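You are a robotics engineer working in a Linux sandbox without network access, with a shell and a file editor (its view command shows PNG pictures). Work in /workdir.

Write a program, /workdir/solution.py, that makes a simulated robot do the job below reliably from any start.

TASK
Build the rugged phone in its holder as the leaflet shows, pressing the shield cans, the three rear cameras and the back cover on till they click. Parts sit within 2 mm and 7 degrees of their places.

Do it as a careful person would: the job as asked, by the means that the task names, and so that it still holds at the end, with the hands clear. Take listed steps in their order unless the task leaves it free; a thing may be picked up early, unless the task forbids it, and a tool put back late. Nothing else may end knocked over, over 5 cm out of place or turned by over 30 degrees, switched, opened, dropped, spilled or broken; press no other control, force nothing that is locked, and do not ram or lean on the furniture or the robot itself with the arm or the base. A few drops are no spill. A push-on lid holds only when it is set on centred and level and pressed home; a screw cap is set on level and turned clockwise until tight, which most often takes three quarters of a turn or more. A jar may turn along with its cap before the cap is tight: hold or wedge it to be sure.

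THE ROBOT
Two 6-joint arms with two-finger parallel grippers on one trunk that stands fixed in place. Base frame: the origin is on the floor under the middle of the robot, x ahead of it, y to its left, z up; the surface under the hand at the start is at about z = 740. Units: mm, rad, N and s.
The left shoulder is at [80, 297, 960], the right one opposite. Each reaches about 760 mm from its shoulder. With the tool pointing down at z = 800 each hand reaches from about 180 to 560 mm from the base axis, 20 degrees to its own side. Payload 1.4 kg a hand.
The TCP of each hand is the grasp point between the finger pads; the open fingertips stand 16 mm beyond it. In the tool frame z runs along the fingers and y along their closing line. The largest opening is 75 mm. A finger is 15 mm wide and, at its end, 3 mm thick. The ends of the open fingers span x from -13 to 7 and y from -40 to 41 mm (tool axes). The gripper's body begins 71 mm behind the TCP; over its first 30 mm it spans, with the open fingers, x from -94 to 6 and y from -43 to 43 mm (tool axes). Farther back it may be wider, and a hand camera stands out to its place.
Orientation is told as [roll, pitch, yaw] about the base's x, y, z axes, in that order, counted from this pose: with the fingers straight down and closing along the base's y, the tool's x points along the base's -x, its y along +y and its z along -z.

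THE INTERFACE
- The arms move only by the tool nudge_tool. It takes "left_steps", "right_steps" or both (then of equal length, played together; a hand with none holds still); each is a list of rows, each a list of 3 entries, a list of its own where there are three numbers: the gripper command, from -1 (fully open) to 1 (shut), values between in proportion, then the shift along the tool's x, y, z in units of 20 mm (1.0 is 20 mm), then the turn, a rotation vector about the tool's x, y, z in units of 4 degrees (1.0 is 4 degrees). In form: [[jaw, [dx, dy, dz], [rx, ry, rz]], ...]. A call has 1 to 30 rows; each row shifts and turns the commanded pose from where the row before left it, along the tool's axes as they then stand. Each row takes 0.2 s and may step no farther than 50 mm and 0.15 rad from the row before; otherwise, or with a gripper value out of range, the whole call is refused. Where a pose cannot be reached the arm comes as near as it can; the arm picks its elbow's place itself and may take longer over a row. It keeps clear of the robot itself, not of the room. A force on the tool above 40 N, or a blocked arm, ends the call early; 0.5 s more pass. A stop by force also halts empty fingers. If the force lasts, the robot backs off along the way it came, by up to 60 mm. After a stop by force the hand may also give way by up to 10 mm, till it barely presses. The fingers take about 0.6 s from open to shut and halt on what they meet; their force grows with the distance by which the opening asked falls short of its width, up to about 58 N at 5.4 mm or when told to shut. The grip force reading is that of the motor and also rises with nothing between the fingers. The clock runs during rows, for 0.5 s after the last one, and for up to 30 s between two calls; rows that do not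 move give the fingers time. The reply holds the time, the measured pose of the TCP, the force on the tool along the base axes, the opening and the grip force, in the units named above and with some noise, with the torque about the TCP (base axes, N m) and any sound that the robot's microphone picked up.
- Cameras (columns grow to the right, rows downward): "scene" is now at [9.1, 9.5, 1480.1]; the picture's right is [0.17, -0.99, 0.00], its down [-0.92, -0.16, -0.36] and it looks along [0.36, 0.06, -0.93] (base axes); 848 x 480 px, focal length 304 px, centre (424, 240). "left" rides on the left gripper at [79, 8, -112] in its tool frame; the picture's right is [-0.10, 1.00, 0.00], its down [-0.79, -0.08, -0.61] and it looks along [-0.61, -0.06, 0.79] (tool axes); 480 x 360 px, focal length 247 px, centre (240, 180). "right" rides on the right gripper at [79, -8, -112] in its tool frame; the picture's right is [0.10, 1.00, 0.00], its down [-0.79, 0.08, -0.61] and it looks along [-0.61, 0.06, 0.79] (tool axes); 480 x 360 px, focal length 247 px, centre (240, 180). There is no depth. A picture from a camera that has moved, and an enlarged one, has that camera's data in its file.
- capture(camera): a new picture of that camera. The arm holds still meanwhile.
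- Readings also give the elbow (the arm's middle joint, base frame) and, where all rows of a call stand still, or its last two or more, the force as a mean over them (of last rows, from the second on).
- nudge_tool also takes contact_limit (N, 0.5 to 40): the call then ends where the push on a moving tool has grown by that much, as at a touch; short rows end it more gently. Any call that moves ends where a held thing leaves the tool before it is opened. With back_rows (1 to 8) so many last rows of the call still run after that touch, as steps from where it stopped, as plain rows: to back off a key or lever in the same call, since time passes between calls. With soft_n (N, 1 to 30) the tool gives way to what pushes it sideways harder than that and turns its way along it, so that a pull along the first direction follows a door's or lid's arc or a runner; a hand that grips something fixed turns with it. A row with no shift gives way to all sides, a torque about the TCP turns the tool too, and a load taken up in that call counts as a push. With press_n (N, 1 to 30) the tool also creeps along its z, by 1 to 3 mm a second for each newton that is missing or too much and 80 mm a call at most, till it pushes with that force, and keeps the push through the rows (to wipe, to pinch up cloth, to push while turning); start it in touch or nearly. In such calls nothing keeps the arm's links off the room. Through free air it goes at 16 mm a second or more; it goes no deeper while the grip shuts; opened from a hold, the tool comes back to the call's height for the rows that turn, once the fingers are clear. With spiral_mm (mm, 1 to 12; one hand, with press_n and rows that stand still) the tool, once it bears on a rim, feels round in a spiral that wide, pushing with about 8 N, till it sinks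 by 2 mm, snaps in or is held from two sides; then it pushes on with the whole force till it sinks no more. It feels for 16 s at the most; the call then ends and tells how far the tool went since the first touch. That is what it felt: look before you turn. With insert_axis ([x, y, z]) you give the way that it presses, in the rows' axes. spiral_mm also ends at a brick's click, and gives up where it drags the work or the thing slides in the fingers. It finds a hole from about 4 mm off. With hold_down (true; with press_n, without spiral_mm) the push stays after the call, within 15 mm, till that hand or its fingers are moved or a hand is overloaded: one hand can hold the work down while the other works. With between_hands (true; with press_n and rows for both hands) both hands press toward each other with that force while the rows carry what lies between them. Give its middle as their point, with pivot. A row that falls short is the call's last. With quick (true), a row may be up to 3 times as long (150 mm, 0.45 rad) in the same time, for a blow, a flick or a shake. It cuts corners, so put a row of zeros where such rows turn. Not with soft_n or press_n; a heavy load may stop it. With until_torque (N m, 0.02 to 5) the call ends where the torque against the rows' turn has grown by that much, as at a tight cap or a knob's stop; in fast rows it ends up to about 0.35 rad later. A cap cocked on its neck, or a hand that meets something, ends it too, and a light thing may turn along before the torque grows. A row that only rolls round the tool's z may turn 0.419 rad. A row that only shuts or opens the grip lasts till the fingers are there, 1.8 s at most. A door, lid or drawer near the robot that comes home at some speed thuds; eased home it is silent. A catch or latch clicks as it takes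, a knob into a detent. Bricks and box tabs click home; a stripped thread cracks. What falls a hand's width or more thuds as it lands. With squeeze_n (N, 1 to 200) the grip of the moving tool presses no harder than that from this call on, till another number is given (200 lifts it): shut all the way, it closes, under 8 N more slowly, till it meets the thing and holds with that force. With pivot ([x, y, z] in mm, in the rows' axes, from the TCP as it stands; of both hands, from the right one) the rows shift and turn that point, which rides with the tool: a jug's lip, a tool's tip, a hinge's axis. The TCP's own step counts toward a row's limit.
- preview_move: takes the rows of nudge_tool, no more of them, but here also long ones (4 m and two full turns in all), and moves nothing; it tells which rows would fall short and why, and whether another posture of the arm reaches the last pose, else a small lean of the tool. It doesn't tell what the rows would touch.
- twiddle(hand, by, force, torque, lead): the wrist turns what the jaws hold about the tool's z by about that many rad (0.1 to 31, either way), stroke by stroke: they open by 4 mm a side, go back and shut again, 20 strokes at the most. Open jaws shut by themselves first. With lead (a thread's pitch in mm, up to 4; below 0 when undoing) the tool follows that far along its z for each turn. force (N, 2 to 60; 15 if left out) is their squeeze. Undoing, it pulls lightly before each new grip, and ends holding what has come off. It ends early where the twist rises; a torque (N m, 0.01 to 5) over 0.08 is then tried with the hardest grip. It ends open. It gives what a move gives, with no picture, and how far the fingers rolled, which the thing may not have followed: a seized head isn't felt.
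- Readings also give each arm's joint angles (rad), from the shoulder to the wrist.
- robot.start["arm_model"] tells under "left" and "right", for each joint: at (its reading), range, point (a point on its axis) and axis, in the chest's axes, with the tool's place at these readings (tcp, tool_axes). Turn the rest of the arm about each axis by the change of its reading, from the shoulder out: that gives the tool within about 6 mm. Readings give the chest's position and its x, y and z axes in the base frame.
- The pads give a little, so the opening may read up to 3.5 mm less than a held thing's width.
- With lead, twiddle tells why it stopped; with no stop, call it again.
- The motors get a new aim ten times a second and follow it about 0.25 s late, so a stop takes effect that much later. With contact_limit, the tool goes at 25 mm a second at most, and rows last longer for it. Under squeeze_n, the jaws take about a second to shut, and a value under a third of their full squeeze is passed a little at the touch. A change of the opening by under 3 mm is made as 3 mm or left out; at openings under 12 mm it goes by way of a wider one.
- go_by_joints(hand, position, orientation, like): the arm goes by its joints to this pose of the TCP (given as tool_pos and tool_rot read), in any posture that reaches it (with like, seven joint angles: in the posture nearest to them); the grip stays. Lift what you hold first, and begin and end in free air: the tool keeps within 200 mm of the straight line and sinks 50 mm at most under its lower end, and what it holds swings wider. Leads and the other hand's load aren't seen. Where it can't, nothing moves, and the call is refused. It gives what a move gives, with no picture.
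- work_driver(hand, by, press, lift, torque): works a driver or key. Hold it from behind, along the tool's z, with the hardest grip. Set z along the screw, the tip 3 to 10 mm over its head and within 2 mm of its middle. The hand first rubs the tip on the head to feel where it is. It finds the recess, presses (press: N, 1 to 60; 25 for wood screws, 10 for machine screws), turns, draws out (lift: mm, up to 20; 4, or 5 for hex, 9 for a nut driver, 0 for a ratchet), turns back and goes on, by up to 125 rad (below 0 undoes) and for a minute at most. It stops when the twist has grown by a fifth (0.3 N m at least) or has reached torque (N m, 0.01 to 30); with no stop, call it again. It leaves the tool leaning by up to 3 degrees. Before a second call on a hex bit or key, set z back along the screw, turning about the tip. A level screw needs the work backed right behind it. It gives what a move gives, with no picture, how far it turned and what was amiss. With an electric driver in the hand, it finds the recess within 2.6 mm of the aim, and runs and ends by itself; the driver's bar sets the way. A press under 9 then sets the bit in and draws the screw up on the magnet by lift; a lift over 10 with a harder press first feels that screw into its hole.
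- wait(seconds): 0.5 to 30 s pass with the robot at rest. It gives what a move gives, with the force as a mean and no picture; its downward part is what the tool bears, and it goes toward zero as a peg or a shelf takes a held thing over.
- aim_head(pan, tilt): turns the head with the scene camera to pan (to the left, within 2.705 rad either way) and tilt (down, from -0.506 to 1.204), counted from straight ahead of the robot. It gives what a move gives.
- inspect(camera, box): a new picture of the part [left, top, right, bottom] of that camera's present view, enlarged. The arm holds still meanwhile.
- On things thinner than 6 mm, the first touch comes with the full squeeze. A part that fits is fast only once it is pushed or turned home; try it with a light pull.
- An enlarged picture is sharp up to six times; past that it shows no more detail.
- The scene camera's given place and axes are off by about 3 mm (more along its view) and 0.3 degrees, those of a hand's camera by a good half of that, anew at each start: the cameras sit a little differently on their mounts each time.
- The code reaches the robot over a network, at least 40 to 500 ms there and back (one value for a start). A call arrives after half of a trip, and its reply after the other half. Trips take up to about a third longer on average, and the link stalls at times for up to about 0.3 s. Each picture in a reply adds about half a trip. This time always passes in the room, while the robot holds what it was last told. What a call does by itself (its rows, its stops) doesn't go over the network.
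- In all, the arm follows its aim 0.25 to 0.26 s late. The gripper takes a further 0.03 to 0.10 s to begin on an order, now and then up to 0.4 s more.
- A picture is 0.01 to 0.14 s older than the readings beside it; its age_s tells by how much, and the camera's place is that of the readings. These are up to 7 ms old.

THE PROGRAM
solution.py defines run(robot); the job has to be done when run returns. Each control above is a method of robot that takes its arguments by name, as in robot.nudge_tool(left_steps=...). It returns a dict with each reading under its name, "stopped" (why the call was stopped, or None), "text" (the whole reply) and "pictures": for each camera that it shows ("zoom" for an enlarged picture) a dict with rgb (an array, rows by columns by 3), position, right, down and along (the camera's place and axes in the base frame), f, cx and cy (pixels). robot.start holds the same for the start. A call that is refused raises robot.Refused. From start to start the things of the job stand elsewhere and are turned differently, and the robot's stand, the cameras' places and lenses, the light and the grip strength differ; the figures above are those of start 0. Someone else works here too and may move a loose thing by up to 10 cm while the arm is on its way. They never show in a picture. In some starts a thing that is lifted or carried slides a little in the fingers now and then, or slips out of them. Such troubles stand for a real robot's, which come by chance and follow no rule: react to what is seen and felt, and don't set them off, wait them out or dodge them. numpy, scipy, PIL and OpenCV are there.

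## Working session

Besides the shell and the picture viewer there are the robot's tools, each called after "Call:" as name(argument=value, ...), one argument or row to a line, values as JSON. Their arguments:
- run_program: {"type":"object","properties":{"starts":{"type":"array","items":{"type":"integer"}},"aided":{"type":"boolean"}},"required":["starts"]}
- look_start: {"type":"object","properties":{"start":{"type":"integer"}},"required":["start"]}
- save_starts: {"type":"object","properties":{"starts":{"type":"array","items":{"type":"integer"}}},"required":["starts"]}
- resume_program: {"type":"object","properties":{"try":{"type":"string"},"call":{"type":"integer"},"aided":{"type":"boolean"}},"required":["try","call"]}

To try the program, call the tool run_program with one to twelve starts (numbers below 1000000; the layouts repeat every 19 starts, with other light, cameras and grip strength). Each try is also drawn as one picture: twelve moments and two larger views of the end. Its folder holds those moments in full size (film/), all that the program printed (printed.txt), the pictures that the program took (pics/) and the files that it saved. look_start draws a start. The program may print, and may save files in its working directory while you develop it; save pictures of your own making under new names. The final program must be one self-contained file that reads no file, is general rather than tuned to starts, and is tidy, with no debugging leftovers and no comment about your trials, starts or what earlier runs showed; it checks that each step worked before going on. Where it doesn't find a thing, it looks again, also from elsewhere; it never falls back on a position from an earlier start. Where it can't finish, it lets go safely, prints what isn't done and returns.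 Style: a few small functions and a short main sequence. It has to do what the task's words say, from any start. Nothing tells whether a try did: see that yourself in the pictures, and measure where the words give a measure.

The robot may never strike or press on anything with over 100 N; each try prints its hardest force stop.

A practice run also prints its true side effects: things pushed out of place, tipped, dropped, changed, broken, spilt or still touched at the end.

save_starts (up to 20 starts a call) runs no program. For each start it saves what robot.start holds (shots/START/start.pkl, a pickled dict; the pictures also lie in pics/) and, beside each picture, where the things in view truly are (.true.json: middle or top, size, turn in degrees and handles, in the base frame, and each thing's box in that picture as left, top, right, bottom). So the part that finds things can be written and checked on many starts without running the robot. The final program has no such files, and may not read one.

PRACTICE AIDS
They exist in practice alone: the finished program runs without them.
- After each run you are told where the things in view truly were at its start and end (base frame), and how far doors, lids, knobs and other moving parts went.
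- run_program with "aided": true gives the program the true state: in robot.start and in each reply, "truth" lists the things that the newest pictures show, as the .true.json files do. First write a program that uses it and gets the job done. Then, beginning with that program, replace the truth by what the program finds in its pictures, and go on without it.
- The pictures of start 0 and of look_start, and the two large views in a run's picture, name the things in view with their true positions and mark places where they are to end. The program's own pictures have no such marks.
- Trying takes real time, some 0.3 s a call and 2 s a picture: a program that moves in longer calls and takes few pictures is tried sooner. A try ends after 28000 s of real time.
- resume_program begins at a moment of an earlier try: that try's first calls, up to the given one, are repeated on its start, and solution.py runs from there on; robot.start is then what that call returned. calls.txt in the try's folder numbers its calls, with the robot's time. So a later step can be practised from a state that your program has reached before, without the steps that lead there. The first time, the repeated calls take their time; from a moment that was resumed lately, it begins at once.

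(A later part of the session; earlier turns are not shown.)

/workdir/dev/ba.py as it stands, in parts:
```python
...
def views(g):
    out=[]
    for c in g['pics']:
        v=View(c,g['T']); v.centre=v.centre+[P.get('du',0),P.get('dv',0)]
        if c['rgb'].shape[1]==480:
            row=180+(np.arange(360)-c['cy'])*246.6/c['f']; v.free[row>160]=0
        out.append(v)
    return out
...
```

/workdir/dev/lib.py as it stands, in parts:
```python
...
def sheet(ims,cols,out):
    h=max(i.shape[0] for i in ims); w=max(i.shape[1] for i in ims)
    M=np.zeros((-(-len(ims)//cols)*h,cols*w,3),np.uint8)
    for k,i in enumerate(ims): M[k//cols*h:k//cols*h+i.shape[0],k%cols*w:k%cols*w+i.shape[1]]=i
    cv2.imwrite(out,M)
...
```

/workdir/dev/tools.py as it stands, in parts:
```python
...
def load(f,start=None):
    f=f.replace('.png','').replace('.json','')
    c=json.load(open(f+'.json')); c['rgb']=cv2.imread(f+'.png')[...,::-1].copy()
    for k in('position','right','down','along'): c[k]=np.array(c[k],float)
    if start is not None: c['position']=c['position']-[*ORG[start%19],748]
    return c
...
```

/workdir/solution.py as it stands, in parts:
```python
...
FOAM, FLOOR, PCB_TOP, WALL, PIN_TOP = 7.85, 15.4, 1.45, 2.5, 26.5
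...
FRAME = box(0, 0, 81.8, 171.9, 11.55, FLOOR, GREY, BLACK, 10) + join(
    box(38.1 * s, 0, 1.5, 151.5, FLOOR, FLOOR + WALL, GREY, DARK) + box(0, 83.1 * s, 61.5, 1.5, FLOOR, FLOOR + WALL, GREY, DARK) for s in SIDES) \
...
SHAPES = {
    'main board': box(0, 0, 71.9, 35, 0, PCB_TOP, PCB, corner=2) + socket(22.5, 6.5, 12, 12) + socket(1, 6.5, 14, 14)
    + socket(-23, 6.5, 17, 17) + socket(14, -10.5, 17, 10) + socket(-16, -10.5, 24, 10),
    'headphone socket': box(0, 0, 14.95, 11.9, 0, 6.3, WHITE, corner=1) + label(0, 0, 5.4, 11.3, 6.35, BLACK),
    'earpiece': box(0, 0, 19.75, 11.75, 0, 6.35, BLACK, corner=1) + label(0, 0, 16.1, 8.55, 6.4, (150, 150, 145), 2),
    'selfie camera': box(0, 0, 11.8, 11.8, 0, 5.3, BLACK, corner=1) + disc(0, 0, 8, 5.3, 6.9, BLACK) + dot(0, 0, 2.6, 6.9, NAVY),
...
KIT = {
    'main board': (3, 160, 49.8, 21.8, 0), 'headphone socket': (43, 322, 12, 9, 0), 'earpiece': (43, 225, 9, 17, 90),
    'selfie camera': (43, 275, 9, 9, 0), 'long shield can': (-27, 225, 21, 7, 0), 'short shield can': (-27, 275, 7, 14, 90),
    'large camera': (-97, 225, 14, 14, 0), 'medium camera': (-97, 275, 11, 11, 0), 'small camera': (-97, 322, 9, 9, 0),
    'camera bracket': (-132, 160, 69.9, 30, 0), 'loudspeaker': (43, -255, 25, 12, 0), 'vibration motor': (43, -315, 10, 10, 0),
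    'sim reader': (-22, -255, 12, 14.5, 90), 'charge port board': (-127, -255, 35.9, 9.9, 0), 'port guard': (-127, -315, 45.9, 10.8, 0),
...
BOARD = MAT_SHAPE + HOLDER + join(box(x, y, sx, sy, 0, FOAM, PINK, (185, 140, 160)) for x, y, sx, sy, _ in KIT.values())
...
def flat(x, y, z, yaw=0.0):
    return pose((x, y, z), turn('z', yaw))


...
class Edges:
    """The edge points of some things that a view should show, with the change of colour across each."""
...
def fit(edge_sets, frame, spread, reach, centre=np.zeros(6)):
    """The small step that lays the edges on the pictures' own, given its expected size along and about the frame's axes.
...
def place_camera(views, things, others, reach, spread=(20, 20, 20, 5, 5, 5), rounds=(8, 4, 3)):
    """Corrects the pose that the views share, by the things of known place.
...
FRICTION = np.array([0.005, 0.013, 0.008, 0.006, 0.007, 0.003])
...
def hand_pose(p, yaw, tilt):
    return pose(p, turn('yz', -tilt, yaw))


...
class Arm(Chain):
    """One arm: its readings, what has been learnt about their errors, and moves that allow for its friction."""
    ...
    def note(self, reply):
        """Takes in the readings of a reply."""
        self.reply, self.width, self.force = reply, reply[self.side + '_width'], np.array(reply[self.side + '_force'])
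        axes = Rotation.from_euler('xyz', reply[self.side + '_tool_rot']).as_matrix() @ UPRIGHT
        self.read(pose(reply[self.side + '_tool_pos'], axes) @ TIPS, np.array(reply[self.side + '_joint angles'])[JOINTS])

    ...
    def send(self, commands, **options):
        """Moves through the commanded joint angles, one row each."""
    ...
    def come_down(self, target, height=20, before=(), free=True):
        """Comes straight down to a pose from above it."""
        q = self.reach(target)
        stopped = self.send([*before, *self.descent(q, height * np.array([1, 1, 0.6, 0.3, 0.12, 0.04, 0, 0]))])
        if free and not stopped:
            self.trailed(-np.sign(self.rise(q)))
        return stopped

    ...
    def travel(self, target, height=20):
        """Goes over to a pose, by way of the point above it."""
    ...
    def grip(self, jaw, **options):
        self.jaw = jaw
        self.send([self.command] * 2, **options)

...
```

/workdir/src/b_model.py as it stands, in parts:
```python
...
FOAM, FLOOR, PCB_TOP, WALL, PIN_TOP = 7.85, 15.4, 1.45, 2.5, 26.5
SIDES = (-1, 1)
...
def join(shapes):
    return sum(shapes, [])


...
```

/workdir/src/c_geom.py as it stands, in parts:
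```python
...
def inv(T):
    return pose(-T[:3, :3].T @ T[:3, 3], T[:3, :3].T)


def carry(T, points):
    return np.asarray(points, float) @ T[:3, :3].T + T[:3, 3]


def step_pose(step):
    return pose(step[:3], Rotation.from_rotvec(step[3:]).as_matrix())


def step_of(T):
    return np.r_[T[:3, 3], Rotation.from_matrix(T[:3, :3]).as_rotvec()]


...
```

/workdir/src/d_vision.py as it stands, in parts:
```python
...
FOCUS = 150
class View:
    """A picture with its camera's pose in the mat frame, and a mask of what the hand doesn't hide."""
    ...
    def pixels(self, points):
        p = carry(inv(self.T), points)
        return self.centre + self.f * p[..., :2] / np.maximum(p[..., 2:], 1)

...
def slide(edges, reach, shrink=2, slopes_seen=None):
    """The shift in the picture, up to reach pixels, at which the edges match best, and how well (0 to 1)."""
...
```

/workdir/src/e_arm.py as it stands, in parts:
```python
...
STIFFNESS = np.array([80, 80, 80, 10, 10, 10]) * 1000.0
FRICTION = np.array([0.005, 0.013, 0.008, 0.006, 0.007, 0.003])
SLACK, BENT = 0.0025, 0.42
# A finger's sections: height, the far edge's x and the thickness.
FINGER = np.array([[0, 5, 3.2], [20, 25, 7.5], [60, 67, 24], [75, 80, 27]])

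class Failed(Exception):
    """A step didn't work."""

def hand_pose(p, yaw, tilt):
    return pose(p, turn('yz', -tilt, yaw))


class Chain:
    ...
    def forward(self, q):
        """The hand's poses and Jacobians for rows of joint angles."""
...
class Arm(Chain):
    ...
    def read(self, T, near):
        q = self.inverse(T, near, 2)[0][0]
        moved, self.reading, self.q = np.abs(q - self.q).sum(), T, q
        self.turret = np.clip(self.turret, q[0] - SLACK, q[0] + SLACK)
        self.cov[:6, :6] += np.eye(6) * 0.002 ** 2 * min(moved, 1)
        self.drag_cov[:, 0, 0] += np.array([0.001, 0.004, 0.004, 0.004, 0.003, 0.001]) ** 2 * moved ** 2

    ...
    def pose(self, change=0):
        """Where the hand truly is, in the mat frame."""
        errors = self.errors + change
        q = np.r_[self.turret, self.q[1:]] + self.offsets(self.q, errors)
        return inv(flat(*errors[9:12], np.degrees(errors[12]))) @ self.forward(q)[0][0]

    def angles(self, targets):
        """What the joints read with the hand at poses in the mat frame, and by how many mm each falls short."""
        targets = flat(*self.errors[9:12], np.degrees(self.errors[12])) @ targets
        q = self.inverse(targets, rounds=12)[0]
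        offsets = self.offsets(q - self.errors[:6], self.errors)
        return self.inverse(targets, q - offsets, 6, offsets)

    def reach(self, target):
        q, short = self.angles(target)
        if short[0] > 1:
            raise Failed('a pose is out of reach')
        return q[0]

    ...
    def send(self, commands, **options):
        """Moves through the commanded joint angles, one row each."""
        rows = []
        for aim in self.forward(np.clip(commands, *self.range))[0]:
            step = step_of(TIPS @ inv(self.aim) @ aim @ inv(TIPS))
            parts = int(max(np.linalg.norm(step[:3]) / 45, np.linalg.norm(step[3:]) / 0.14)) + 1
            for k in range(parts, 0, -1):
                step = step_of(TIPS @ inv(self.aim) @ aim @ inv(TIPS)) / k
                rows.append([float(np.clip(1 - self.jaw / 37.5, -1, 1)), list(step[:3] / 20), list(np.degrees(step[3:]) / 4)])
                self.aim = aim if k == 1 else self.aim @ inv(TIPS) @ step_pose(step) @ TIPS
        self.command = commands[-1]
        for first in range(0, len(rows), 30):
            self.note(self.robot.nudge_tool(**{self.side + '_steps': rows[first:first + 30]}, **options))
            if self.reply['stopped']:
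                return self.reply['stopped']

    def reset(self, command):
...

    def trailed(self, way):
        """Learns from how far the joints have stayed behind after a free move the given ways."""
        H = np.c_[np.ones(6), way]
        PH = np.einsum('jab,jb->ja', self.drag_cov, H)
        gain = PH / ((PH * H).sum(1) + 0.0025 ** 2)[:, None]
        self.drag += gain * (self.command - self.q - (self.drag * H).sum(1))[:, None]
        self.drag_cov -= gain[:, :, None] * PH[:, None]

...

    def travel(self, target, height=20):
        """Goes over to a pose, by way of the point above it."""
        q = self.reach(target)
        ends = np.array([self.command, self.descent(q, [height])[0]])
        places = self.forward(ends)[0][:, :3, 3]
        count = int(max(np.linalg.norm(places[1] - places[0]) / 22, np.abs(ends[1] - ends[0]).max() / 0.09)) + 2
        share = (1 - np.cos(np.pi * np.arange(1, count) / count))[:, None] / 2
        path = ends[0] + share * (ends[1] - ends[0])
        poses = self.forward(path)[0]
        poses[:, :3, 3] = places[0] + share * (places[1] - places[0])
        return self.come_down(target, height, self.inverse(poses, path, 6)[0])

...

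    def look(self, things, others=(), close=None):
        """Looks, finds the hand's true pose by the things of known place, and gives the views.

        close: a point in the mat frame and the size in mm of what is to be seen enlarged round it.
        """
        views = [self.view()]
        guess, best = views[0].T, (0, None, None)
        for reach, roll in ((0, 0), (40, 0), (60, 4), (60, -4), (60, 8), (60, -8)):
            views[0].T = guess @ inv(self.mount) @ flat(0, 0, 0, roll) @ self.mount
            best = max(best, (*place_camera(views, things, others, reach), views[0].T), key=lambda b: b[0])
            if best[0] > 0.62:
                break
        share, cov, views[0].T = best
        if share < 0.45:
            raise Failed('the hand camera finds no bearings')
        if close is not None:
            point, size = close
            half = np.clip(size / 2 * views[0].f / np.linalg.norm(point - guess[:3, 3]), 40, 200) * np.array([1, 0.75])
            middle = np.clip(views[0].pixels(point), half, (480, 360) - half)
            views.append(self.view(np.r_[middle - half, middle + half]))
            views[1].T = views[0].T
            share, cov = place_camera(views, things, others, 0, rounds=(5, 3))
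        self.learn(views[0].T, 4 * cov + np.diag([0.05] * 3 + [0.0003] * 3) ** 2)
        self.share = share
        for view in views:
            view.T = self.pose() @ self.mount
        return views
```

```bash
cd /workdir && cat > dev/t15.py <<'EOF'
exec(open('/workdir/dev/lib.py').read())
from scipy.optimize import least_squares
def mk(d):
    v=View.__new__(View); v.rgb=d['rgb'].astype(np.float32); v.f=d['f']; v.centre=d['centre']; v.free=d['free']; v.T=d['T']; return v
def cap(v,area=6.):
    s=v.f/150
    blue=cv2.GaussianBlur(v.rgb[...,2]-v.rgb[...,0],(0,0),1.5)
    n,lab,st,_=cv2.connectedComponentsWithStats((blue<.45*np.median(blue[v.free>0])).astype(np.uint8))
    k=1+np.argmax([((lab==i)&(v.free==0)).sum() for i in range(1,n)])
    m=lab==k; top=st[k,1]; col=int(np.flatnonzero(m[top]).mean())
    near=cv2.dilate(m.astype(np.uint8),np.ones((9,9)))>0
    win=np.zeros_like(m); win[max(top-15,0):top+45,max(col-45,0):col+45]=1
    bg=np.median(blue[win&~near]); fg=np.median(blue[win&m])
    w=(blue<(bg+fg)/2)*near*win
    cum=np.cumsum(w.sum(1)); w=w*np.clip((area*s*s-(cum-w.sum(1)))/np.maximum(w.sum(1),1),0,1)[:,None]
    r,c=np.indices(w.shape); return np.array([(c*w).sum(),(r*w).sum()])/w.sum()
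D=[]; ims=[]
for s in (8,16,11,0,3,10):
    log=pickle.load(open(f'runs/017_start{s}/log.pkl','rb'))
    for side in ('left','right'):
        L=[l for l in log if l['side']==side]; mount=L[0]['mount']
        t=[l for l in L if l['tag']=='tips'][0]; sh=[l for l in L if l['tag']=='shut'][0]
        rays=[]
        for d,a in ((t['views'][2],6),(t['views'][3],6),(sh['views'][2],14)):
            v=mk(d); v.T=mount; u=cap(v,a); rays.append(v.rays(u[None])[0])
            im=d['rgb'][...,::-1].copy(); cv2.circle(im,tuple(u.round().astype(int)),2,(0,255,255),-1); x,y=u.astype(int); ims.append(cv2.copyMakeBorder(im,90,90,90,90,0)[y+20:y+180,x+10:x+170])
        D.append(dict(s=s,side=side,mount=mount,rays=np.array(rays),w=(t['width'],sh['width']),touch=[(l['tilt'],l['hand']) for l in L if l['tag']=='touch']))
sheet(ims,12,'v/a.png'); pickle.dump(D,open('dev/tips.pkl','wb'))
for d in D:
    e=d['mount'][:3,3]; r=d['rays']
    # both points at the same height and x, 2*half apart
    half=38.6
    P=np.array([[-4,-half,1.5],[-4,half,1.5]])
    A=np.vstack([np.eye(3)-np.outer(x,x) for x in r[:2]]); b=np.concatenate([(np.eye(3)-np.outer(x,x))@p for x,p in zip(r[:2],P)])
    eye,res=np.linalg.lstsq(A,b,rcond=None)[:2]
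    c=eye+r[2]*(1.5-eye[2])/r[2,2]
    zs=[(t,round((H@pose(e-eye))[2,3]-FLOOR,2)) for t,H in d['touch']]
    print(d['s'],d['side'][0],np.round(d['w'],1),'shift',eye-e,'res',(A@eye-b)[[0,2]],'shut',c[:2],' '.join(f'{t}:{z}' for t,z in zs))
EOF
python3 dev/t15.py
```

```text
8 l [75.  0.] shift [ 0.89  0.27 -4.66] res [0.03 0.02] shut [-3.28 -0.07] 30:3.42 20:2.74 10:2.18 0:1.71
8 r [75.  0.] shift [ 4.27 -0.78 -4.64] res [0.25 0.14] shut [-3.32  0.14] 30:3.28 20:2.63 10:2.07
16 l [75.  0.] shift [-0.35 -2.71  0.97] res [-0.12 -0.07] shut [-3.24 -0.08] 30:3.47 20:2.79 10:2.3
16 r [75.  0.] shift [ 16.84  -5.01 -24.98] res [1.03 0.57] shut [-2.06 -7.2 ] 30:15.55 20:19.41 10:22.24
11 l [75.  0.] shift [-1.58 -0.12  0.32] res [0.02 0.01] shut [-3.23 -0.13] 30:3.44 20:2.75 10:2.26
11 r [75.  0.] shift [ 0.2   0.05 -0.07] res [-0.11 -0.06] shut [-3.25  0.14] 30:3.22 20:2.62 10:2.07 0:1.5
0 l [75.  0.] shift [ 3.21  1.48 -2.26] res [0.01 0.01] shut [-3.26 -0.15] 30:3.34 20:2.75 10:2.2 0:1.73 -10:3.18
0 r [75.  0.] shift [ 3.92  0.54 -4.09] res [-0.06 -0.04] shut [-3.29  0.16] 30:3.28 20:2.59 10:2.07
3 l [75.  0.] shift [-0.77 -1.18 -1.05] res [0.06 0.03] shut [-3.24 -0.08] 30:3.46 20:2.92 10:2.16 0:1.85
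3 r [75.  0.] shift [ 15.89  -4.08 -25.73] res [0.71 0.4 ] shut [-2.47 -7.44] 30:16.47 20:20.16 10:23.26 0:25.69
10 l [75.  0.] shift [ 1.43 -2.15 -2.43] res [0.01 0.01] shut [-3.25 -0.13] 30:3.35 20:2.74 10:2.04 0:1.77 -10:3.34
10 r [75.  0.] shift [ 14.16  -6.98 -22.58] res [0.77 0.44] shut [-2.35 -6.82] 30:15.56 20:19.16 10:21.68
```

View /workdir/v/a.png

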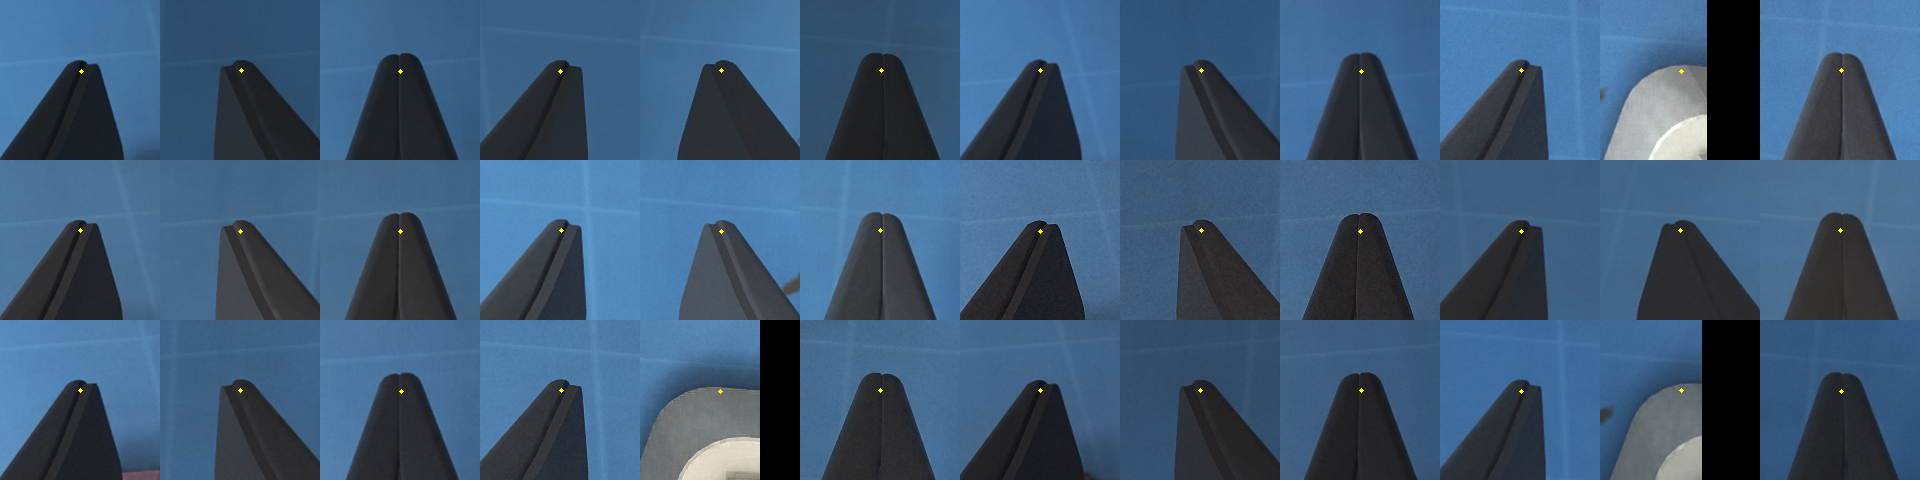

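```bash
cd /workdir && cat > dev/pre.py <<'EOF'
import pickle
ORG={0:(410,86),1:(560,-64),2:(510,-14),3:(410,-14),4:(460,86),5:(460,86),6:(510,-14),7:(460,86),8:(460,36),9:(510,86),10:(410,86),11:(460,-14),12:(560,136),13:(410,86),14:(510,36),15:(510,-14),16:(460,36),17:(510,136),18:(510,86)}
np.set_printoptions(precision=2,suppress=True,linewidth=200)
def say(*a):
    with open('log.txt','a') as f: print(*a,file=f)
def kit_things(skip=()):
    return [(BOARD,np.eye(4)),(FRAME,np.eye(4))]+[(SHAPES[n],flat(k[0],k[1],FOAM,k[4])) for n,k in KIT.items() if n in SHAPES and n not in skip and n!='camera bracket']
def true_origin(robot):
    t={x['name']:x for x in robot.start['truth']}
    k=[n for n in ('earpiece','main board','loudspeaker','charging coil','sim reader','large camera','port guard') if n in t][0]
    O=np.array(t[k]['centre'])-[*KIT[k][:2],0]; O[2]=748
    return O
EOF
cat > dev/e10.py <<'EOF'
def run(robot):
    O=true_origin(robot); A=Arm(robot,'left'); A.errors[9:12]=O; A.jaw=30
    T=hand_pose((0,60,50),-20,12)
    def wait(tag,ts=(1,2,4,8)):
        for t in ts:
            q=A.q; p=A.reading[:3,3]; A.note(robot.wait(seconds=t)); say(tag,t,'off',((A.command-q)*1000).round(1),'moved',((A.q-q)*1000).round(2),A.reading[:3,3]-p)
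    A.travel(T); wait('held')
    q=A.q; A.grip(60); say('grip',((A.q-q)*1000).round(2)); q=A.q; A.grip(20); say('grip',((A.q-q)*1000).round(2))
    for share in (0,.3,-.3,.6,-.6,.9,-.9):
        q=A.q; A.send([A.q+share*FRICTION*[-1,1,1,-1,-1,-1]]); say('send',share,((A.q-q)*1000).round(2)); wait('share',(2,8))
    for k in range(3):
        A.come_down(T); q=A.q; A.send([A.q]); say('relax',((A.q-q)*1000).round(2)); wait('relaxed',(2,8))
EOF
cat src/[a-e]_*.py dev/pre.py dev/e10.py > solution.py
cat > dev/t16.py <<'EOF'
exec(open('/workdir/dev/lib.py').read())
def mk(d):
    v=View.__new__(View); v.rgb=d['rgb'].astype(np.float32); v.f=d['f']; v.centre=d['centre']; v.free=d['free']; v.T=d['T']; return v
th=kit_things()
for r,s in ((16,8),(17,8),(17,0)):
    log=pickle.load(open(f'runs/0{r}_start{s}/log.pkl','rb'))
    for l in log:
        if l['tag'] in('second','first') and l['sh']>.6:
            v=mk(l['views'][0]); place_camera([v],[th[0]]+th[2:],[th[1]],0,rounds=(3,3))
            st,sh,c=fit([Edges(v,[th[1]],[th[0]])],np.eye(4),(2,2,.01,.01,.01,1),3)
            print(r,s,l['side'],l['tag'],st[:2],np.degrees(st[5]).round(2),round(sh,2))
print([ (t['name'],t.get('centre')) for t in json.load(open('shots/8/pics/000_scene.true.json'))][-8:] if 1 else 0)
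EOF
python3 dev/t16.py
```

```text
16 8 left second [-0.03 -0.08] 0.01 0.84
16 8 right first [ 0.02 -0.31] -0.04 0.86
16 8 right second [ 0.03 -0.06] -0.04 0.8
17 8 left first [-0.06 -0.33] 0.11 0.86
17 8 left second [-0.12 -0.04] -0.02 0.89
17 8 right first [-0.05 -0.26] 0.01 0.86
17 8 right second [-0.02 -0.02] -0.04 0.81
17 0 left first [-0.12 -0.07] 0.04 0.88
17 0 left second [-0.15 -0.02] 0.03 0.86
17 0 right first [-0.11 -0.46] -0.04 0.86
17 0 right second [-0.01 -0.09] 0.02 0.8Traceback (most recent call last):
  File "/workdir/dev/t16.py", line 12, in <module>
    print([ (t['name'],t.get('centre')) for t in json.load(open('shots/8/pics/000_scene.true.json'))][-8:] if 1 else 0)
             ~^^^^^^^^
TypeError: string indices must be integers, not 'str'
```

Call:
run_program(
  starts=[0],
  aided=true,
)

```text
start 0: the program ran to its end; ended at 165 s after 41 calls; force stops 0; side effects: none; picture: runs/018_start0/film.png
truly, at the start (base frame, mm): earpiece middle [453.0, 311.0, 759.0], turned 0.0 degrees; selfie camera middle [453.0, 361.0, 759.0], turned -90.0 degrees; headphone socket middle [453.0, 408.0, 759.0], turned -90.0 degrees; vibration motor middle [453.0, -229.0, 759.0], turned -90.0 degrees; sim reader middle [388.0, -169.0, 759.0], turned 0.0 degrees; antenna strip middle [398.0, -229.0, 759.0], turned -90.0 degrees; antenna strip middle [353.0, -229.0, 759.0], turned -90.0 degrees; main board middle [413.0, 246.0, 758.0], turned -90.0 degrees; camera bracket middle [216.0, 283.0, 751.0], turned -20.0 degrees; charge port board middle [283.0, -169.0, 758.0], turned -90.0 degrees; port guard middle [283.0, -229.0, 759.0], turned -90.0 degrees; flat battery middle [423.0, -82.0, 760.0], turned -90.0 degrees; charging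 coil middle [288.0, -84.0, 758.0], turned -90.0 degrees; long shield can middle [383.0, 311.0, 758.0], turned -90.0 degrees; short shield can middle [383.0, 361.0, 758.0], turned 0.0 degrees; large camera middle [313.0, 311.0, 760.0], turned -90.0 degrees
truly, at the end (base frame, mm): earpiece middle [453.0, 311.0, 759.0], turned 0.0 degrees; selfie camera middle [453.0, 361.0, 759.0], turned -90.0 degrees; headphone socket middle [453.0, 408.0, 759.0], turned -90.0 degrees; vibration motor middle [453.0, -229.0, 759.0], turned -90.0 degrees; sim reader middle [388.0, -169.0, 759.0], turned 0.0 degrees; antenna strip middle [398.0, -229.0, 759.0], turned -90.0 degrees; antenna strip middle [353.0, -229.0, 759.0], turned -90.0 degrees; main board middle [413.0, 246.0, 758.0], turned -90.0 degrees; camera bracket middle [216.0, 283.0, 751.0], turned -20.0 degrees; charge port board middle [283.0, -169.0, 758.0], turned -90.0 degrees; port guard middle [283.0, -229.0, 759.0], turned -90.0 degrees; flat battery middle [423.0, -82.0, 760.0], turned -90.0 degrees; charging coil middle [288.0, -84.0, 758.0], turned -90.0 degrees; long shield can middle [383.0, 311.0, 758.0], turned -90.0 degrees; short shield can middle [383.0, 361.0, 758.0], turned 0.0 degrees; large camera middle [313.0, 311.0, 760.0], turned -90.0 degrees
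```

```bash
cd /workdir && cat runs/018_start0/log.txt
```

```text
held 1 off [ -7.5   9.4   6.4  -9.5 -10.3 -12. ] moved [-0.24  0.06  0.36 -0.43 -0.05 -0.23] [ 0.   0.1 -0.1]
held 2 off [ -7.2   9.3   6.1  -9.1 -10.2 -11.7] moved [-0.16 -0.23  0.84 -0.59  0.17  0.83] [-0.1  0.1 -0.1]
held 4 off [ -7.1   9.6   5.2  -8.5 -10.4 -12.6] moved [-0.71 -0.01  0.93 -0.94 -0.14 -0.69] [ 0.   0.3 -0.2]
held 8 off [ -6.4   9.6   4.3  -7.6 -10.2 -11.9] moved [-0.46  1.06  0.08  0.85 -0.23 -0.42] [-0.33  0.31 -0.4 ]
grip [-0.48  1.55 -0.26  0.65 -0.82 -3.39]
grip [-0.51 -0.07  0.15 -0.42 -5.09 -0.51]
send 0 [ 2.68 -0.57 -0.92  1.57  1.13  0.66]
share 2 off [-2.7  0.6  0.9 -1.6 -1.1 -0.7] moved [ 0.24  0.33 -0.07 -0.25  0.05  0.23] [ 0.  -0.1 -0.1]
share 8 off [-2.9  0.2  1.  -1.3 -1.2 -0.9] moved [-0.15 -1.17  1.49 -2.32  0.11 -0.17] [ 0.23 -0.01  0.1 ]
send 0.3 [-0.52 -0.26  0.43 -0.15  0.29  1.45]
share 2 off [-1.   4.2  2.  -1.7 -2.4 -2.3] moved [-0.19  1.34 -1.76  2.42 -0.18 -0.16] [-0.13  0.11 -0.1 ]
share 8 off [-0.8  2.8  3.7 -4.1 -2.2 -2.2] moved [-0.06 -1.06  2.66 -1.6  -0.01 -0.06] [-0.4  0.2 -0.2]
send -0.3 [-0.54 -0.03 -0.49  5.5  -0.45 -0.46]
share 2 off [ 2.  -3.9 -1.9 -3.7  2.5  1.4] moved [ 0.43  0.56 -0.92  0.34 -0.3  -1.54] [ 0.1 -0.2  0. ]
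share 8 off [ 1.6 -4.4 -1.  -4.   2.8  2.9] moved [ 0.06 -0.71 -0.2  -1.06  0.53  2.  ] [ 0.43 -0.21  0.3 ]
send 0.6 [-2.61 -0.84  2.31 -1.54 -1.11 -0.6 ]
share 2 off [-0.4  8.6  2.5 -2.1 -3.1 -1.2] moved [ 0.72  1.52 -1.13  1.61 -0.    0.73] [-0.33 -0.19 -0.3 ]
share 8 off [-1.1  7.1  3.6 -3.7 -3.1 -1.9] moved [-0.6   0.45  0.63  0.91 -0.25 -0.56] [-0.43  0.41 -0.3 ]
send -0.6 [ 1.89 -0.8   0.83  0.18  2.97 -0.11]
share 2 off [ 1.1 -7.  -5.6  3.4  1.2  1.9] moved [-0.34  0.17 -0.27  0.1  -0.06 -0.33] [0.1 0.1 0. ]
share 8 off [ 1.5 -7.2 -5.4  3.3  1.3  2.2] moved [-0.11 -1.03 -0.14 -0.83  0.11 -0.14] [ 0.43 -0.11  0.4 ]
send 0.9 [ -2.94  -0.67  13.19 -12.8   -4.17  -0.92]
share 2 off [-1.6 12.4 -6.   7.4 -2.1 -1.8] moved [ 0.53  1.21 -1.09  2.02  1.96  0.55] [-0.22  0.24 -0.2 ]
share 8 off [-2.1 11.2 -4.9  5.4 -4.1 -2.3] moved [ 0.14  1.45  0.4   0.14 -0.3  -0.81] [-0.43  0.11 -0.6 ]
send -0.9 [ 1.86 -0.38 -0.81  4.32  1.95  0.89]
share 2 off [  2.6 -11.3  -6.4   1.1   4.3   1.8] moved [ 0.43 -1.41  1.39 -1.97  0.22  0.4 ] [ 0.13 -0.21  0.2 ]
share 8 off [ 2.2 -9.9 -7.8  3.1  4.1  1.4] moved [ 0.02 -1.02 -1.1   0.13  0.14 -0.01] [ 0.53 -0.21  0.6 ]
relax [-0.34 -0.21 -0.57  0.78 -0.07 -0.33]
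relaxed 2 off [ 0.3  0.2  0.6 -0.8  0.1  0.3] moved [ 0.95 -0.21  0.34 -0.15 -0.22 -1.03] [-0.2 -0.3  0. ]
relaxed 8 off [-0.6  0.4  0.2 -0.6  0.3  1.4] moved [-0.03 -0.35  1.48 -1.14 -0.01 -0.03] [-0.2  0.1 -0.2]
relax [ 1.71 -2.14  1.71 -1.42  2.48  1.65]
relaxed 2 off [-1.7  2.1 -1.7  1.4 -2.5 -1.7] moved [-1.33  1.59 -1.74  2.12 -0.4  -1.28] [ 0.07  0.51 -0.2 ]
relaxed 8 off [-0.4  0.6  0.  -0.7 -2.1 -0.4] moved [-0.17 -0.43  0.69 -0.24  0.39  1.78] [-0.1  0.1  0. ]
relax [ 2.72  0.86 -2.79  2.03  1.73 -1.25]
relaxed 2 off [-2.7 -0.9  2.8 -2.  -1.7  1.3] moved [-1.38 -0.03 -0.41  0.39 -0.87  0.61] [0.2  0.29 0.1 ]
relaxed 8 off [-1.3 -0.8  3.2 -2.4 -0.9  0.6] moved [ 0.08 -0.84  1.43 -2.58  0.14  0.06] [ 0.23 -0.11  0.  ]
```

```bash
cd /workdir && python3 - <<'EOF'
s=open('src/e_arm.py').read()
s=s.replace("FRICTION = np.array([0.005, 0.013, 0.008, 0.006, 0.007, 0.003])","FRICTION = np.array([0.0045, 0.013, 0.009, 0.007, 0.0085, 0.005])")
s=s.replace("FINGER = np.array([[0, 5, 3.2], [20, 25, 7.5], [60, 67, 24], [75, 80, 27]])","FINGER = np.array([[0, 8, 3.2], [20, 26, 7.5], [60, 67, 24], [75, 80, 27]])\nFINGERTIPS = np.array([[-4, -39.35, 0.65], [-4, 39.35, 0.65]])")
old=s[s.index("    def trailed"):s.index("    def travel")]
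new='''    def trailed(self, command, way):
        """Learns from how far the joints have stayed behind a command after a free move the given ways."""
        H = np.c_[np.ones(6), way]
        PH = np.einsum('jab,jb->ja', self.drag_cov, H)
        gain = PH / ((PH * H).sum(1) + 0.003 ** 2)[:, None]
        self.drag += gain * np.clip(command - self.q - (self.drag * H).sum(1), -0.012, 0.012)[:, None]
        self.drag_cov -= gain[:, :, None] * PH[:, None]

    def rise(self, q):
        """Joint steps that raise the fingertips by 1 mm, with every joint in motion so that none sticks."""
        J = self.forward(q)[1][0]
        return np.linalg.solve(np.vstack([J[:3], np.eye(6)[[0, 2, 5]]]), [0, 0, 1, 0.0008, -0.0016, 0.0006])

    def descent(self, q, heights):
        """Commands that come down to the joint angles through the given heights above them."""
        up = self.rise(q)
        return q + self.drag[:, 0] - self.drag[:, 1] * np.sign(up) + np.outer(heights, up)

    def come_down(self, target, height=20, before=(), push=0):
        """Comes straight down to a pose from above it, and rests there or bears on it as if push mm deeper."""
        q = self.reach(target) - np.r_[SLACK, np.zeros(5)]
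        commands = self.descent(q, height * np.array([1, 1, 0.6, 0.3, 0.12, 0.04, 0, 0, 0]))
        if push:
            self.send([*before, *commands[:-3], *self.descent(q, [-push / 2, -push, -push])])
        else:
            self.send([*before, *commands, q + self.drag[:, 0]])
            self.trailed(commands[-1], -np.sign(self.rise(q)))

    def lift(self, height):
        """Goes straight up."""
        up = self.rise(self.q)
        self.send(self.q + self.drag[:, 0] + self.drag[:, 1] * np.sign(up) + np.outer([3, min(8, height), height, height], up))

'''
s=s.replace(old,new)
s=s.replace("        return self.come_down(target, height, self.inverse","        self.come_down(target, height, self.inverse")
s=s.replace("""            if self.reply['stopped']:
                return self.reply['stopped']
""","""            if self.reply['stopped']:
                raise Stopped(self.reply['stopped'])
""")
s=s.replace('''def hand_pose(''','''class Stopped(Failed):
    """The robot ended a move early."""


def hand_pose(''')
s=s.replace('''    def look(self''','''    def calibrate(self):
        """Corrects the camera's mount by where it shows the open fingertips against the mat."""
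        rays = []
        for point in FINGERTIPS:
            middle = View(self.robot.start['pictures'][self.side], self.mount).pixels(point)
            view = self.view(np.r_[middle - (40, 30), middle + (40, 30)])
            view.T = self.mount
            rays.append(view.rays(fingertip(view)[None])[0])
        across = np.eye(3) - np.einsum('ka,kb->kab', rays, rays)
        eye = np.linalg.lstsq(np.vstack(across), np.einsum('kab,kb->ka', across, FINGERTIPS).ravel())[0]
        if np.abs(np.einsum('kab,kb->ka', across, FINGERTIPS - eye)).max() > 0.4 or np.linalg.norm(eye - self.camera[:3, 3]) > 9:
            raise Failed('the fingertips are not clear in the picture')
        self.mount = pose(eye, self.mount[:3, :3])
        self.cov[:6, :6] += np.eye(6) * 0.01 ** 2

    def look(self''')
open('src/e_arm.py','w').write(s)
s=open('src/d_vision.py').read()
s+='''

def locate(solids, guess, views, others, spread, reach=0):
    """The pose of a thing near a guess, and the share of its edges that is found there.

    reach: how many mm it may lie aside. spread: the expected error along and about its axes.
    """
    view, T = views[-1], guess
    if reach:
        middle = carry(T, (0, 0, np.asarray(solids)[:, 5].mean()))
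        shift, _ = slide(Edges(view, [(solids, T)], others), reach * view.f / np.linalg.norm(middle - view.T[:3, 3]))
        ray = view.rays((view.pixels(middle) + shift)[None])[0]
        T = guess = pose(view.T[:3, 3] + ray * (middle[2] - view.T[2, 3]) / ray[2] - middle) @ T
    for width in (8, 4, 3):
        step, share, _ = fit([Edges(v, [(solids, T)], others) for v in views], T, spread, width, step_of(inv(T) @ guess))
        T = T @ step_pose(step)
    return T, share


def fingertip(view):
    """The middle of the last 6 square mm of the finger that an enlarged view shows against the mat."""
    blue = cv2.GaussianBlur(view.rgb[..., 2] - view.rgb[..., 0], (0, 0), 1.5)
    dark = blue < 0.5 * np.median(blue[view.free > 0])
    labels = cv2.connectedComponents(dark.astype(np.uint8))[1]
    finger = labels == np.bincount(labels[dark & (view.free == 0)], minlength=2).argmax()
    top = finger.any(1).argmax()
    column = int(np.flatnonzero(finger[top]).mean())
    window = np.zeros_like(finger)
    window[max(top - 15, 0):top + 45, max(column - 45, 0):column + 45] = True
    near = cv2.dilate(finger.astype(np.uint8), np.ones((9, 9))) > 0
    finger = window & near & (blue < (np.median(blue[window & ~near]) + np.median(blue[window & finger])) / 2)
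    counts = finger.sum(1)
    weight = finger * np.clip((6 * (view.f / FOCUS) ** 2 - np.cumsum(counts) + counts) / np.maximum(counts, 1), 0, 1)[:, None]
    return (np.indices(finger.shape)[::-1] * weight).sum((1, 2)) / (weight.sum() + 1e-9)
'''
open('src/d_vision.py','w').write(s)
s=open('src/b_model.py').read()
s+='''# The parts in the leaflet's order: the place in the phone, the part that it is measured from, the width to grip
# across x and across y (0: not that way), and how far above its underside the fingers end.
PARTS = {
    'main board': ((0, 47.5, 17.4), None, (0, 35), -0.4),
    'headphone socket': ((-26, 74, FLOOR), None, (15, 12), 2.9),
    'earpiece': ((0, 74, FLOOR), None, (20, 12), 2.9),
    'selfie camera': ((26, 74, FLOOR), None, (12, 12), 2.4),
    'long shield can': ((-16, -10.5, PCB_TOP), 'main board', (24, 10), 1.5),
    'short shield can': ((14, -10.5, PCB_TOP), 'main board', (17, 10), 1.5),
    'large camera': ((-23, 6.5, PCB_TOP), 'main board', (17, 17), 2.6),
    'medium camera': ((1, 6.5, PCB_TOP), 'main board', (14, 14), 2.6),
    'small camera': ((22.5, 6.5, PCB_TOP), 'main board', (12, 12), 2.6),
    'camera bracket': ((0, 47.5, 17.4 + PCB_TOP), None, (0, 35), 2.2),
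    'loudspeaker': ((-21, -56.5, FLOOR), None, (28, 15), 3.2),
    'vibration motor': ((5, -56.5, FLOOR), None, (13, 13), 2.8),
    'sim reader': ((26.25, -56.5, FLOOR), None, (17.5, 15), 2.7),
    'charge port board': ((0, -74.1, 17.4), None, (46, 14), -0.6),
    'port guard': ((0, -74.1, 17.4 + PCB_TOP), None, (50, 14), 2.4),
    'far antenna strip': ((32.6, 14, FLOOR), None, (5, 20), 2.9),
    'near antenna strip': ((-32.6, -34, FLOOR), None, (5, 20), 2.9),
    'battery': ((0, -10, FLOOR), None, (54, 0), 2.8),
    'charging coil': ((0, -10, FLOOR + 7), None, (41.6, 41.6), 1.9),
    'back cover': ((0, 0, FLOOR), None, (25.5, 0), 16),
}
ROUND = ('vibration motor', 'charging coil')
ON_PINS = ('main board', 'camera bracket', 'charge port board', 'port guard', 'charging coil')
CLICKS = ('long shield can', 'short shield can', 'large camera', 'medium camera', 'small camera', 'back cover')
'''
open('src/b_model.py','w').write(s)
EOF
cat > src/f_plan.py <<'EOF'


# ---------------------------------------------------------------- planning

TILTS = np.arange(0, 41, 5)
GAPS = (12, 8, 5, 3.5)
CARRY = 45


def heights(things, points):
    """The top of whatever stands under each point."""
    top = np.full(len(points), -8.0)
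    for solids, T in things:
        solids, local = np.asarray(solids), carry(inv(T), points)
        beyond = np.maximum(np.abs(local[:, None, :2] - solids[:, :2]) - solids[:, 2:4] + solids[:, 6:7], 0)
        inside = np.linalg.norm(beyond, axis=2) <= solids[:, 6]
        top = np.maximum(top, np.where(inside, points[:, 2:] + solids[:, 5] - local[:, 2:], -8).max(1))
    return top


def overlap(things, hand, width, gap):
    """How much higher the hand has to be for its fingers to clear the things while they open from a width by a gap."""
    points = []
    for z in (0, 1.5, 3, 5, 8, 12):
        far, thick = (np.interp(z, FINGER[:, 0], FINGER[:, k]) for k in (1, 2))
        points += [(x, s * (width / 2 + y), z) for x in np.linspace(-5.5, far + 0.5, 9) for s in SIDES
                   for y in np.linspace(0.4, thick + gap / 2 + 0.3, 6)]
    points = carry(hand, points)
    return (heights(things, points) - points[:, 2]).max()


class Grip:
    """A way to hold a part: the hand's pose in the part's frame, the part's width, and how far the fingers may open."""

    def __init__(self, name, yaw, tilt, raised=0.0):
        _, _, widths, low = PARTS[name]
        self.name, self.yaw, self.tilt, self.raised, self.gap = name, yaw, tilt, raised, GAPS[0]
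        self.width = widths[int(yaw % 180 == 0)]
        slope = np.radians(tilt)
        ahead = 5 * np.cos(slope) - np.interp(tilt, (0, 10, 20, 35), (6.5, 5, 3.5, 2))
        self.hand = flat(0, 0, low + raised, yaw) @ hand_pose((ahead, 0, 5 * np.sin(slope)), 0, tilt)


def strain(arm, hands):
    """What it costs an arm to work at each of the poses: infinite where it can't."""
    q, short = arm.angles(np.array(hands))
    room = np.minimum(q - arm.range[0], arm.range[1] - q)
    return np.where((short < 0.5) & (room.min(1) > 0.1), (np.maximum(0.35 - room, 0) * (1, 1, 20, 10, 10, 5)).sum(1), np.inf)


def best_grip(arms, name, source, goal, things):
    """The arm and grip that best take a part from one pose to another, with their cost."""
    yaws = range(0, 360, 15 if name in ROUND else 90)
    grips = [grip for yaw in yaws for tilt in TILTS for grip in [Grip(name, yaw, tilt)] if grip.width]
    options = []
    for arm in arms:
        costs = strain(arm, [source @ g.hand for g in grips]) + strain(arm, [goal @ g.hand for g in grips])
        options += [(cost + (abs(g.tilt - 7) / 14) ** 2, arm, g) for cost, g in zip(costs, grips) if cost < np.inf]
    best = (np.inf, None, None)
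    for cost, arm, grip in sorted(options, key=lambda option: option[0]):
        if cost > best[0]:
            break
        for gap in GAPS:
            raised = max(overlap(things, goal @ grip.hand, grip.width, gap) - 1.1, overlap(things, source @ grip.hand, grip.width, 6), 0)
            total = cost + 6 * raised + 6 / gap
            if total < best[0] and raised < 1.2:
                best = (total, arm, Grip(name, grip.yaw, grip.tilt, raised))
                best[2].gap = gap
    return best
EOF
cat > dev/t17.py <<'EOF'
exec(open('/workdir/dev/lib.py').read())
st=pickle.load(open('shots/8/start.pkl','rb'))
class Rb:
    start=st
    def go_by_joints(**k): return st
arms=[Arm(Rb,'left'),Arm(Rb,'right')]
for s in map(int,sys.argv[1:]):
    for A in arms: A.errors[9:12]=*ORG[s],748
    where={n:flat(k[0],k[1],FOAM,k[4]) for n,k in KIT.items()}; where['back cover']=flat(-150,0,0,0); out=[]
    t0=time.time()
    for n,(p,on,_,_) in PARTS.items():
        goal=(where[on] if on else np.eye(4))@pose(p); src=where.pop(n)
        th=[(BOARD,np.eye(4)),(FRAME,np.eye(4))]+[(SHAPES[k],T) for k,T in where.items()]
        c,A,g=best_grip(arms,n,src,goal,th); where[n]=goal
        out.append(f"{n[:9]}:"+(f"{A.side[0]}{g.yaw}/{g.tilt}/{g.raised:.1f}/{g.gap}/{c:.0f}" if A else 'NONE'))
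    print(s,ORG[s],round(time.time()-t0,1),' '.join(out))
EOF
python3 dev/t17.py 0 3 8 11 4 2 14 9 1 17 12
```

```text
0 (410, 86) 16.6 main boar:l0/5/0.0/12/1 headphone:l270/5/0.0/12/1 earpiece:l270/5/0.0/8/1 selfie ca:l270/5/0.0/12/1 long shie:l0/5/0.0/12/1 short shi:l0/5/0.0/12/1 large cam:l0/5/0.0/12/1 medium ca:l0/0/0.0/12/1 small cam:l0/0/0.0/12/1 camera br:l0/5/0.0/12/1 loudspeak:r90/5/0.0/12/1 vibration:r0/5/0.0/12/1 sim reade:r0/10/0.0/12/1 charge po:r90/5/0.0/12/1 port guar:r0/5/0.0/12/1 far anten:r90/25/0.0/12/2 near ante:r90/5/0.0/12/1 battery:r90/10/0.0/12/1 charging :l0/5/0.0/12/1 back cove:l270/5/0.0/12/1
3 (410, -14) 17.1 main boar:l0/5/0.0/12/1 headphone:l270/5/0.0/12/1 earpiece:l270/5/0.0/8/1 selfie ca:l270/5/0.0/12/1 long shie:l0/5/0.0/12/1 short shi:l0/5/0.0/12/1 large cam:l0/5/0.0/12/1 medium ca:l0/0/0.0/12/1 small cam:l0/0/0.0/12/1 camera br:l0/5/0.0/12/1 loudspeak:r90/5/0.0/12/1 vibration:r0/5/0.0/12/1 sim reade:r0/5/0.0/12/1 charge po:r90/5/0.0/12/1 port guar:r0/5/0.0/12/1 far anten:r90/5/0.0/12/1 near ante:r90/5/0.0/12/1 battery:r90/5/0.0/12/1 charging :r0/5/0.0/12/1 back cove:l270/5/0.0/12/1
8 (460, 36) 14.7 main boar:l0/5/0.0/12/1 headphone:l270/5/0.0/12/1 earpiece:l270/5/0.0/8/1 selfie ca:l270/5/0.0/12/1 long shie:l0/5/0.0/12/1 short shi:l0/5/0.0/12/1 large cam:l0/5/0.0/12/1 medium ca:l0/0/0.0/12/1 small cam:l270/5/0.0/8/1 camera br:l0/5/0.0/12/1 loudspeak:r90/5/0.0/12/1 vibration:r0/5/0.0/12/1 sim reade:r0/10/0.0/12/1 charge po:r90/5/0.0/12/1 port guar:r0/5/0.0/12/1 far anten:r90/25/0.0/12/3 near ante:r90/5/0.0/12/1 battery:r90/15/0.0/12/1 charging :l45/5/0.0/12/1 back cove:l270/5/0.0/12/1
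11 (460, -14) 14.7 main boar:l0/5/0.0/12/1 headphone:l270/5/0.0/12/1 earpiece:l270/5/0.0/8/1 selfie ca:l270/5/0.0/12/1 long shie:l0/5/0.0/12/1 short shi:l0/10/0.0/12/1 large cam:l0/5/0.0/12/1 medium ca:l270/5/0.0/8/1 small cam:l270/5/0.0/8/1 camera br:l0/5/0.0/12/1 loudspeak:r90/5/0.0/12/1 vibration:r0/5/0.0/12/1 sim reade:r0/5/0.0/12/1 charge po:r90/5/0.0/12/1 port guar:r0/5/0.0/12/1 far anten:r90/15/0.0/12/1 near ante:r90/5/0.0/12/1 battery:r90/5/0.0/12/1 charging :r0/5/0.0/12/1 back cove:r90/5/0.0/12/1
4 (460, 86) 11.3 main boar:l0/5/0.0/12/1 headphone:l270/5/0.0/12/1 earpiece:l270/5/0.0/8/1 selfie ca:l270/5/0.0/12/1 long shie:l0/5/0.0/12/1 short shi:l0/5/0.0/12/1 large cam:l0/5/0.0/12/1 medium ca:l0/0/0.0/12/1 small cam:l0/0/0.0/12/1 camera br:l0/5/0.0/12/1 loudspeak:r90/10/0.0/12/1 vibration:r0/15/0.0/12/1 sim reade:r0/20/0.0/12/1 charge po:r90/10/0.0/12/1 port guar:r0/10/0.0/12/1 far anten:r90/35/0.0/12/5 near ante:r90/10/0.0/12/1 battery:r90/25/0.0/12/2 charging :l0/5/0.0/12/1 back cove:l270/5/0.0/12/1
2 (510, -14) 7.8 main boar:l0/15/0.0/12/1 headphone:l270/5/0.0/12/1 earpiece:l270/10/0.0/8/1 selfie ca:l0/15/0.1/12/2 long shie:l0/15/0.0/12/1 short shi:l0/20/0.0/12/1 large cam:l270/5/0.0/12/1 medium ca:l0/15/0.0/12/1 small cam:l0/20/0.0/5/2 camera br:l0/15/0.0/12/1 loudspeak:r90/5/0.0/12/1 vibration:r0/10/0.0/12/1 sim reade:r0/15/0.0/12/1 charge po:r90/5/0.0/12/1 port guar:r90/5/0.0/12/1 far anten:r90/35/0.0/12/5 near ante:r90/5/0.0/12/1 battery:r90/20/0.0/12/1 charging :r0/15/0.0/12/1 back cove:r90/20/0.0/12/1
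14 (510, 36) 6.5 main boar:l0/10/0.0/12/1 headphone:l270/5/0.0/12/1 earpiece:l270/10/0.0/8/1 selfie ca:l270/10/0.0/12/1 long shie:l0/5/0.0/12/1 short shi:l0/15/0.0/12/1 large cam:l0/5/0.0/12/1 medium ca:l270/5/0.0/8/1 small cam:l270/15/0.0/8/1 camera br:l0/10/0.0/12/1 loudspeak:r90/10/0.0/12/1 vibration:r15/15/0.0/12/1 sim reade:r0/20/0.0/12/2 charge po:r90/15/0.0/12/1 port guar:r0/15/0.0/12/1 far anten:r90/40/0.0/12/9 near ante:r90/15/0.0/12/1 battery:r90/30/0.0/12/3 charging :l270/20/0.0/12/1 back cove:l270/15/0.0/12/1
9 (510, 86) 9.0 main boar:l0/5/0.0/12/1 headphone:l270/5/0.0/12/1 earpiece:l270/10/0.0/8/1 selfie ca:l270/5/0.0/12/1 long shie:l0/5/0.0/12/1 short shi:l0/10/0.0/12/1 large cam:l0/5/0.0/12/1 medium ca:l270/5/0.0/8/1 small cam:l0/10/0.1/12/1 camera br:l0/5/0.0/12/1 loudspeak:r90/20/0.0/12/2 vibration:r0/25/0.0/12/2 sim reade:r0/30/0.0/12/3 charge po:r90/25/0.0/12/2 port guar:r0/20/0.0/12/1 far anten:NONE near ante:r90/25/0.0/12/2 battery:r90/35/0.0/12/6 charging :l45/5/0.0/12/1 back cove:l270/5/0.0/12/1
1 (560, -64) 3.8 main boar:l0/30/0.0/12/4 headphone:l0/25/1.0/8/8 earpiece:l270/40/0.0/8/8 selfie ca:l0/35/0.3/12/6 long shie:l0/30/0.0/12/3 short shi:NONE large cam:l0/25/0.2/12/4 medium ca:l0/30/0.0/12/4 small cam:l0/35/0.0/5/5 camera br:r0/30/0.0/12/3 loudspeak:r0/20/0.0/5/2 vibration:r0/20/0.0/12/1 sim reade:r0/20/0.0/12/2 charge po:r90/20/0.0/12/1 port guar:r0/15/0.0/12/1 far anten:r0/30/0.9/3.5/10 near ante:r90/10/0.0/12/1 battery:r90/30/0.0/12/4 charging :r0/20/0.0/12/1 back cove:r90/35/0.0/12/4
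17 (510, 136) 10.1 main boar:l0/5/0.0/12/1 headphone:l270/0/0.0/12/1 earpiece:l270/10/0.0/8/1 selfie ca:l90/5/0.0/12/1 long shie:l0/5/0.0/12/1 short shi:l0/5/0.0/12/1 large cam:l0/5/0.0/12/1 medium ca:l0/0/0.0/12/1 small cam:l0/5/0.0/12/1 camera br:l0/5/0.0/12/1 loudspeak:r0/30/0.0/12/3 vibration:r15/30/0.0/12/3 sim reade:r0/40/0.0/12/6 charge po:l270/15/0.0/12/1 port guar:l270/30/0.0/12/3 far anten:NONE near ante:r90/35/0.0/12/4 battery:l270/35/0.0/12/4 charging :l0/5/0.0/12/1 back cove:l270/5/0.0/12/1
12 (560, 136) 5.0 main boar:l0/10/0.0/12/1 headphone:l0/25/1.0/8/8 earpiece:l270/20/0.0/8/2 selfie ca:l0/20/0.2/12/2 long shie:l0/10/0.0/12/1 short shi:l0/15/0.0/12/1 large cam:l0/5/0.0/12/1 medium ca:l0/15/0.0/12/1 small cam:l0/15/0.0/5/2 camera br:l0/15/0.0/12/1 loudspeak:r0/40/0.0/12/6 vibration:r15/40/0.0/12/6 sim reade:NONE charge po:l270/35/0.0/12/4 port guar:l270/40/0.0/12/6 far anten:NONE near ante:NONE battery:NONE charging :l0/15/0.0/12/1 back cove:l270/20/0.0/12/2
```

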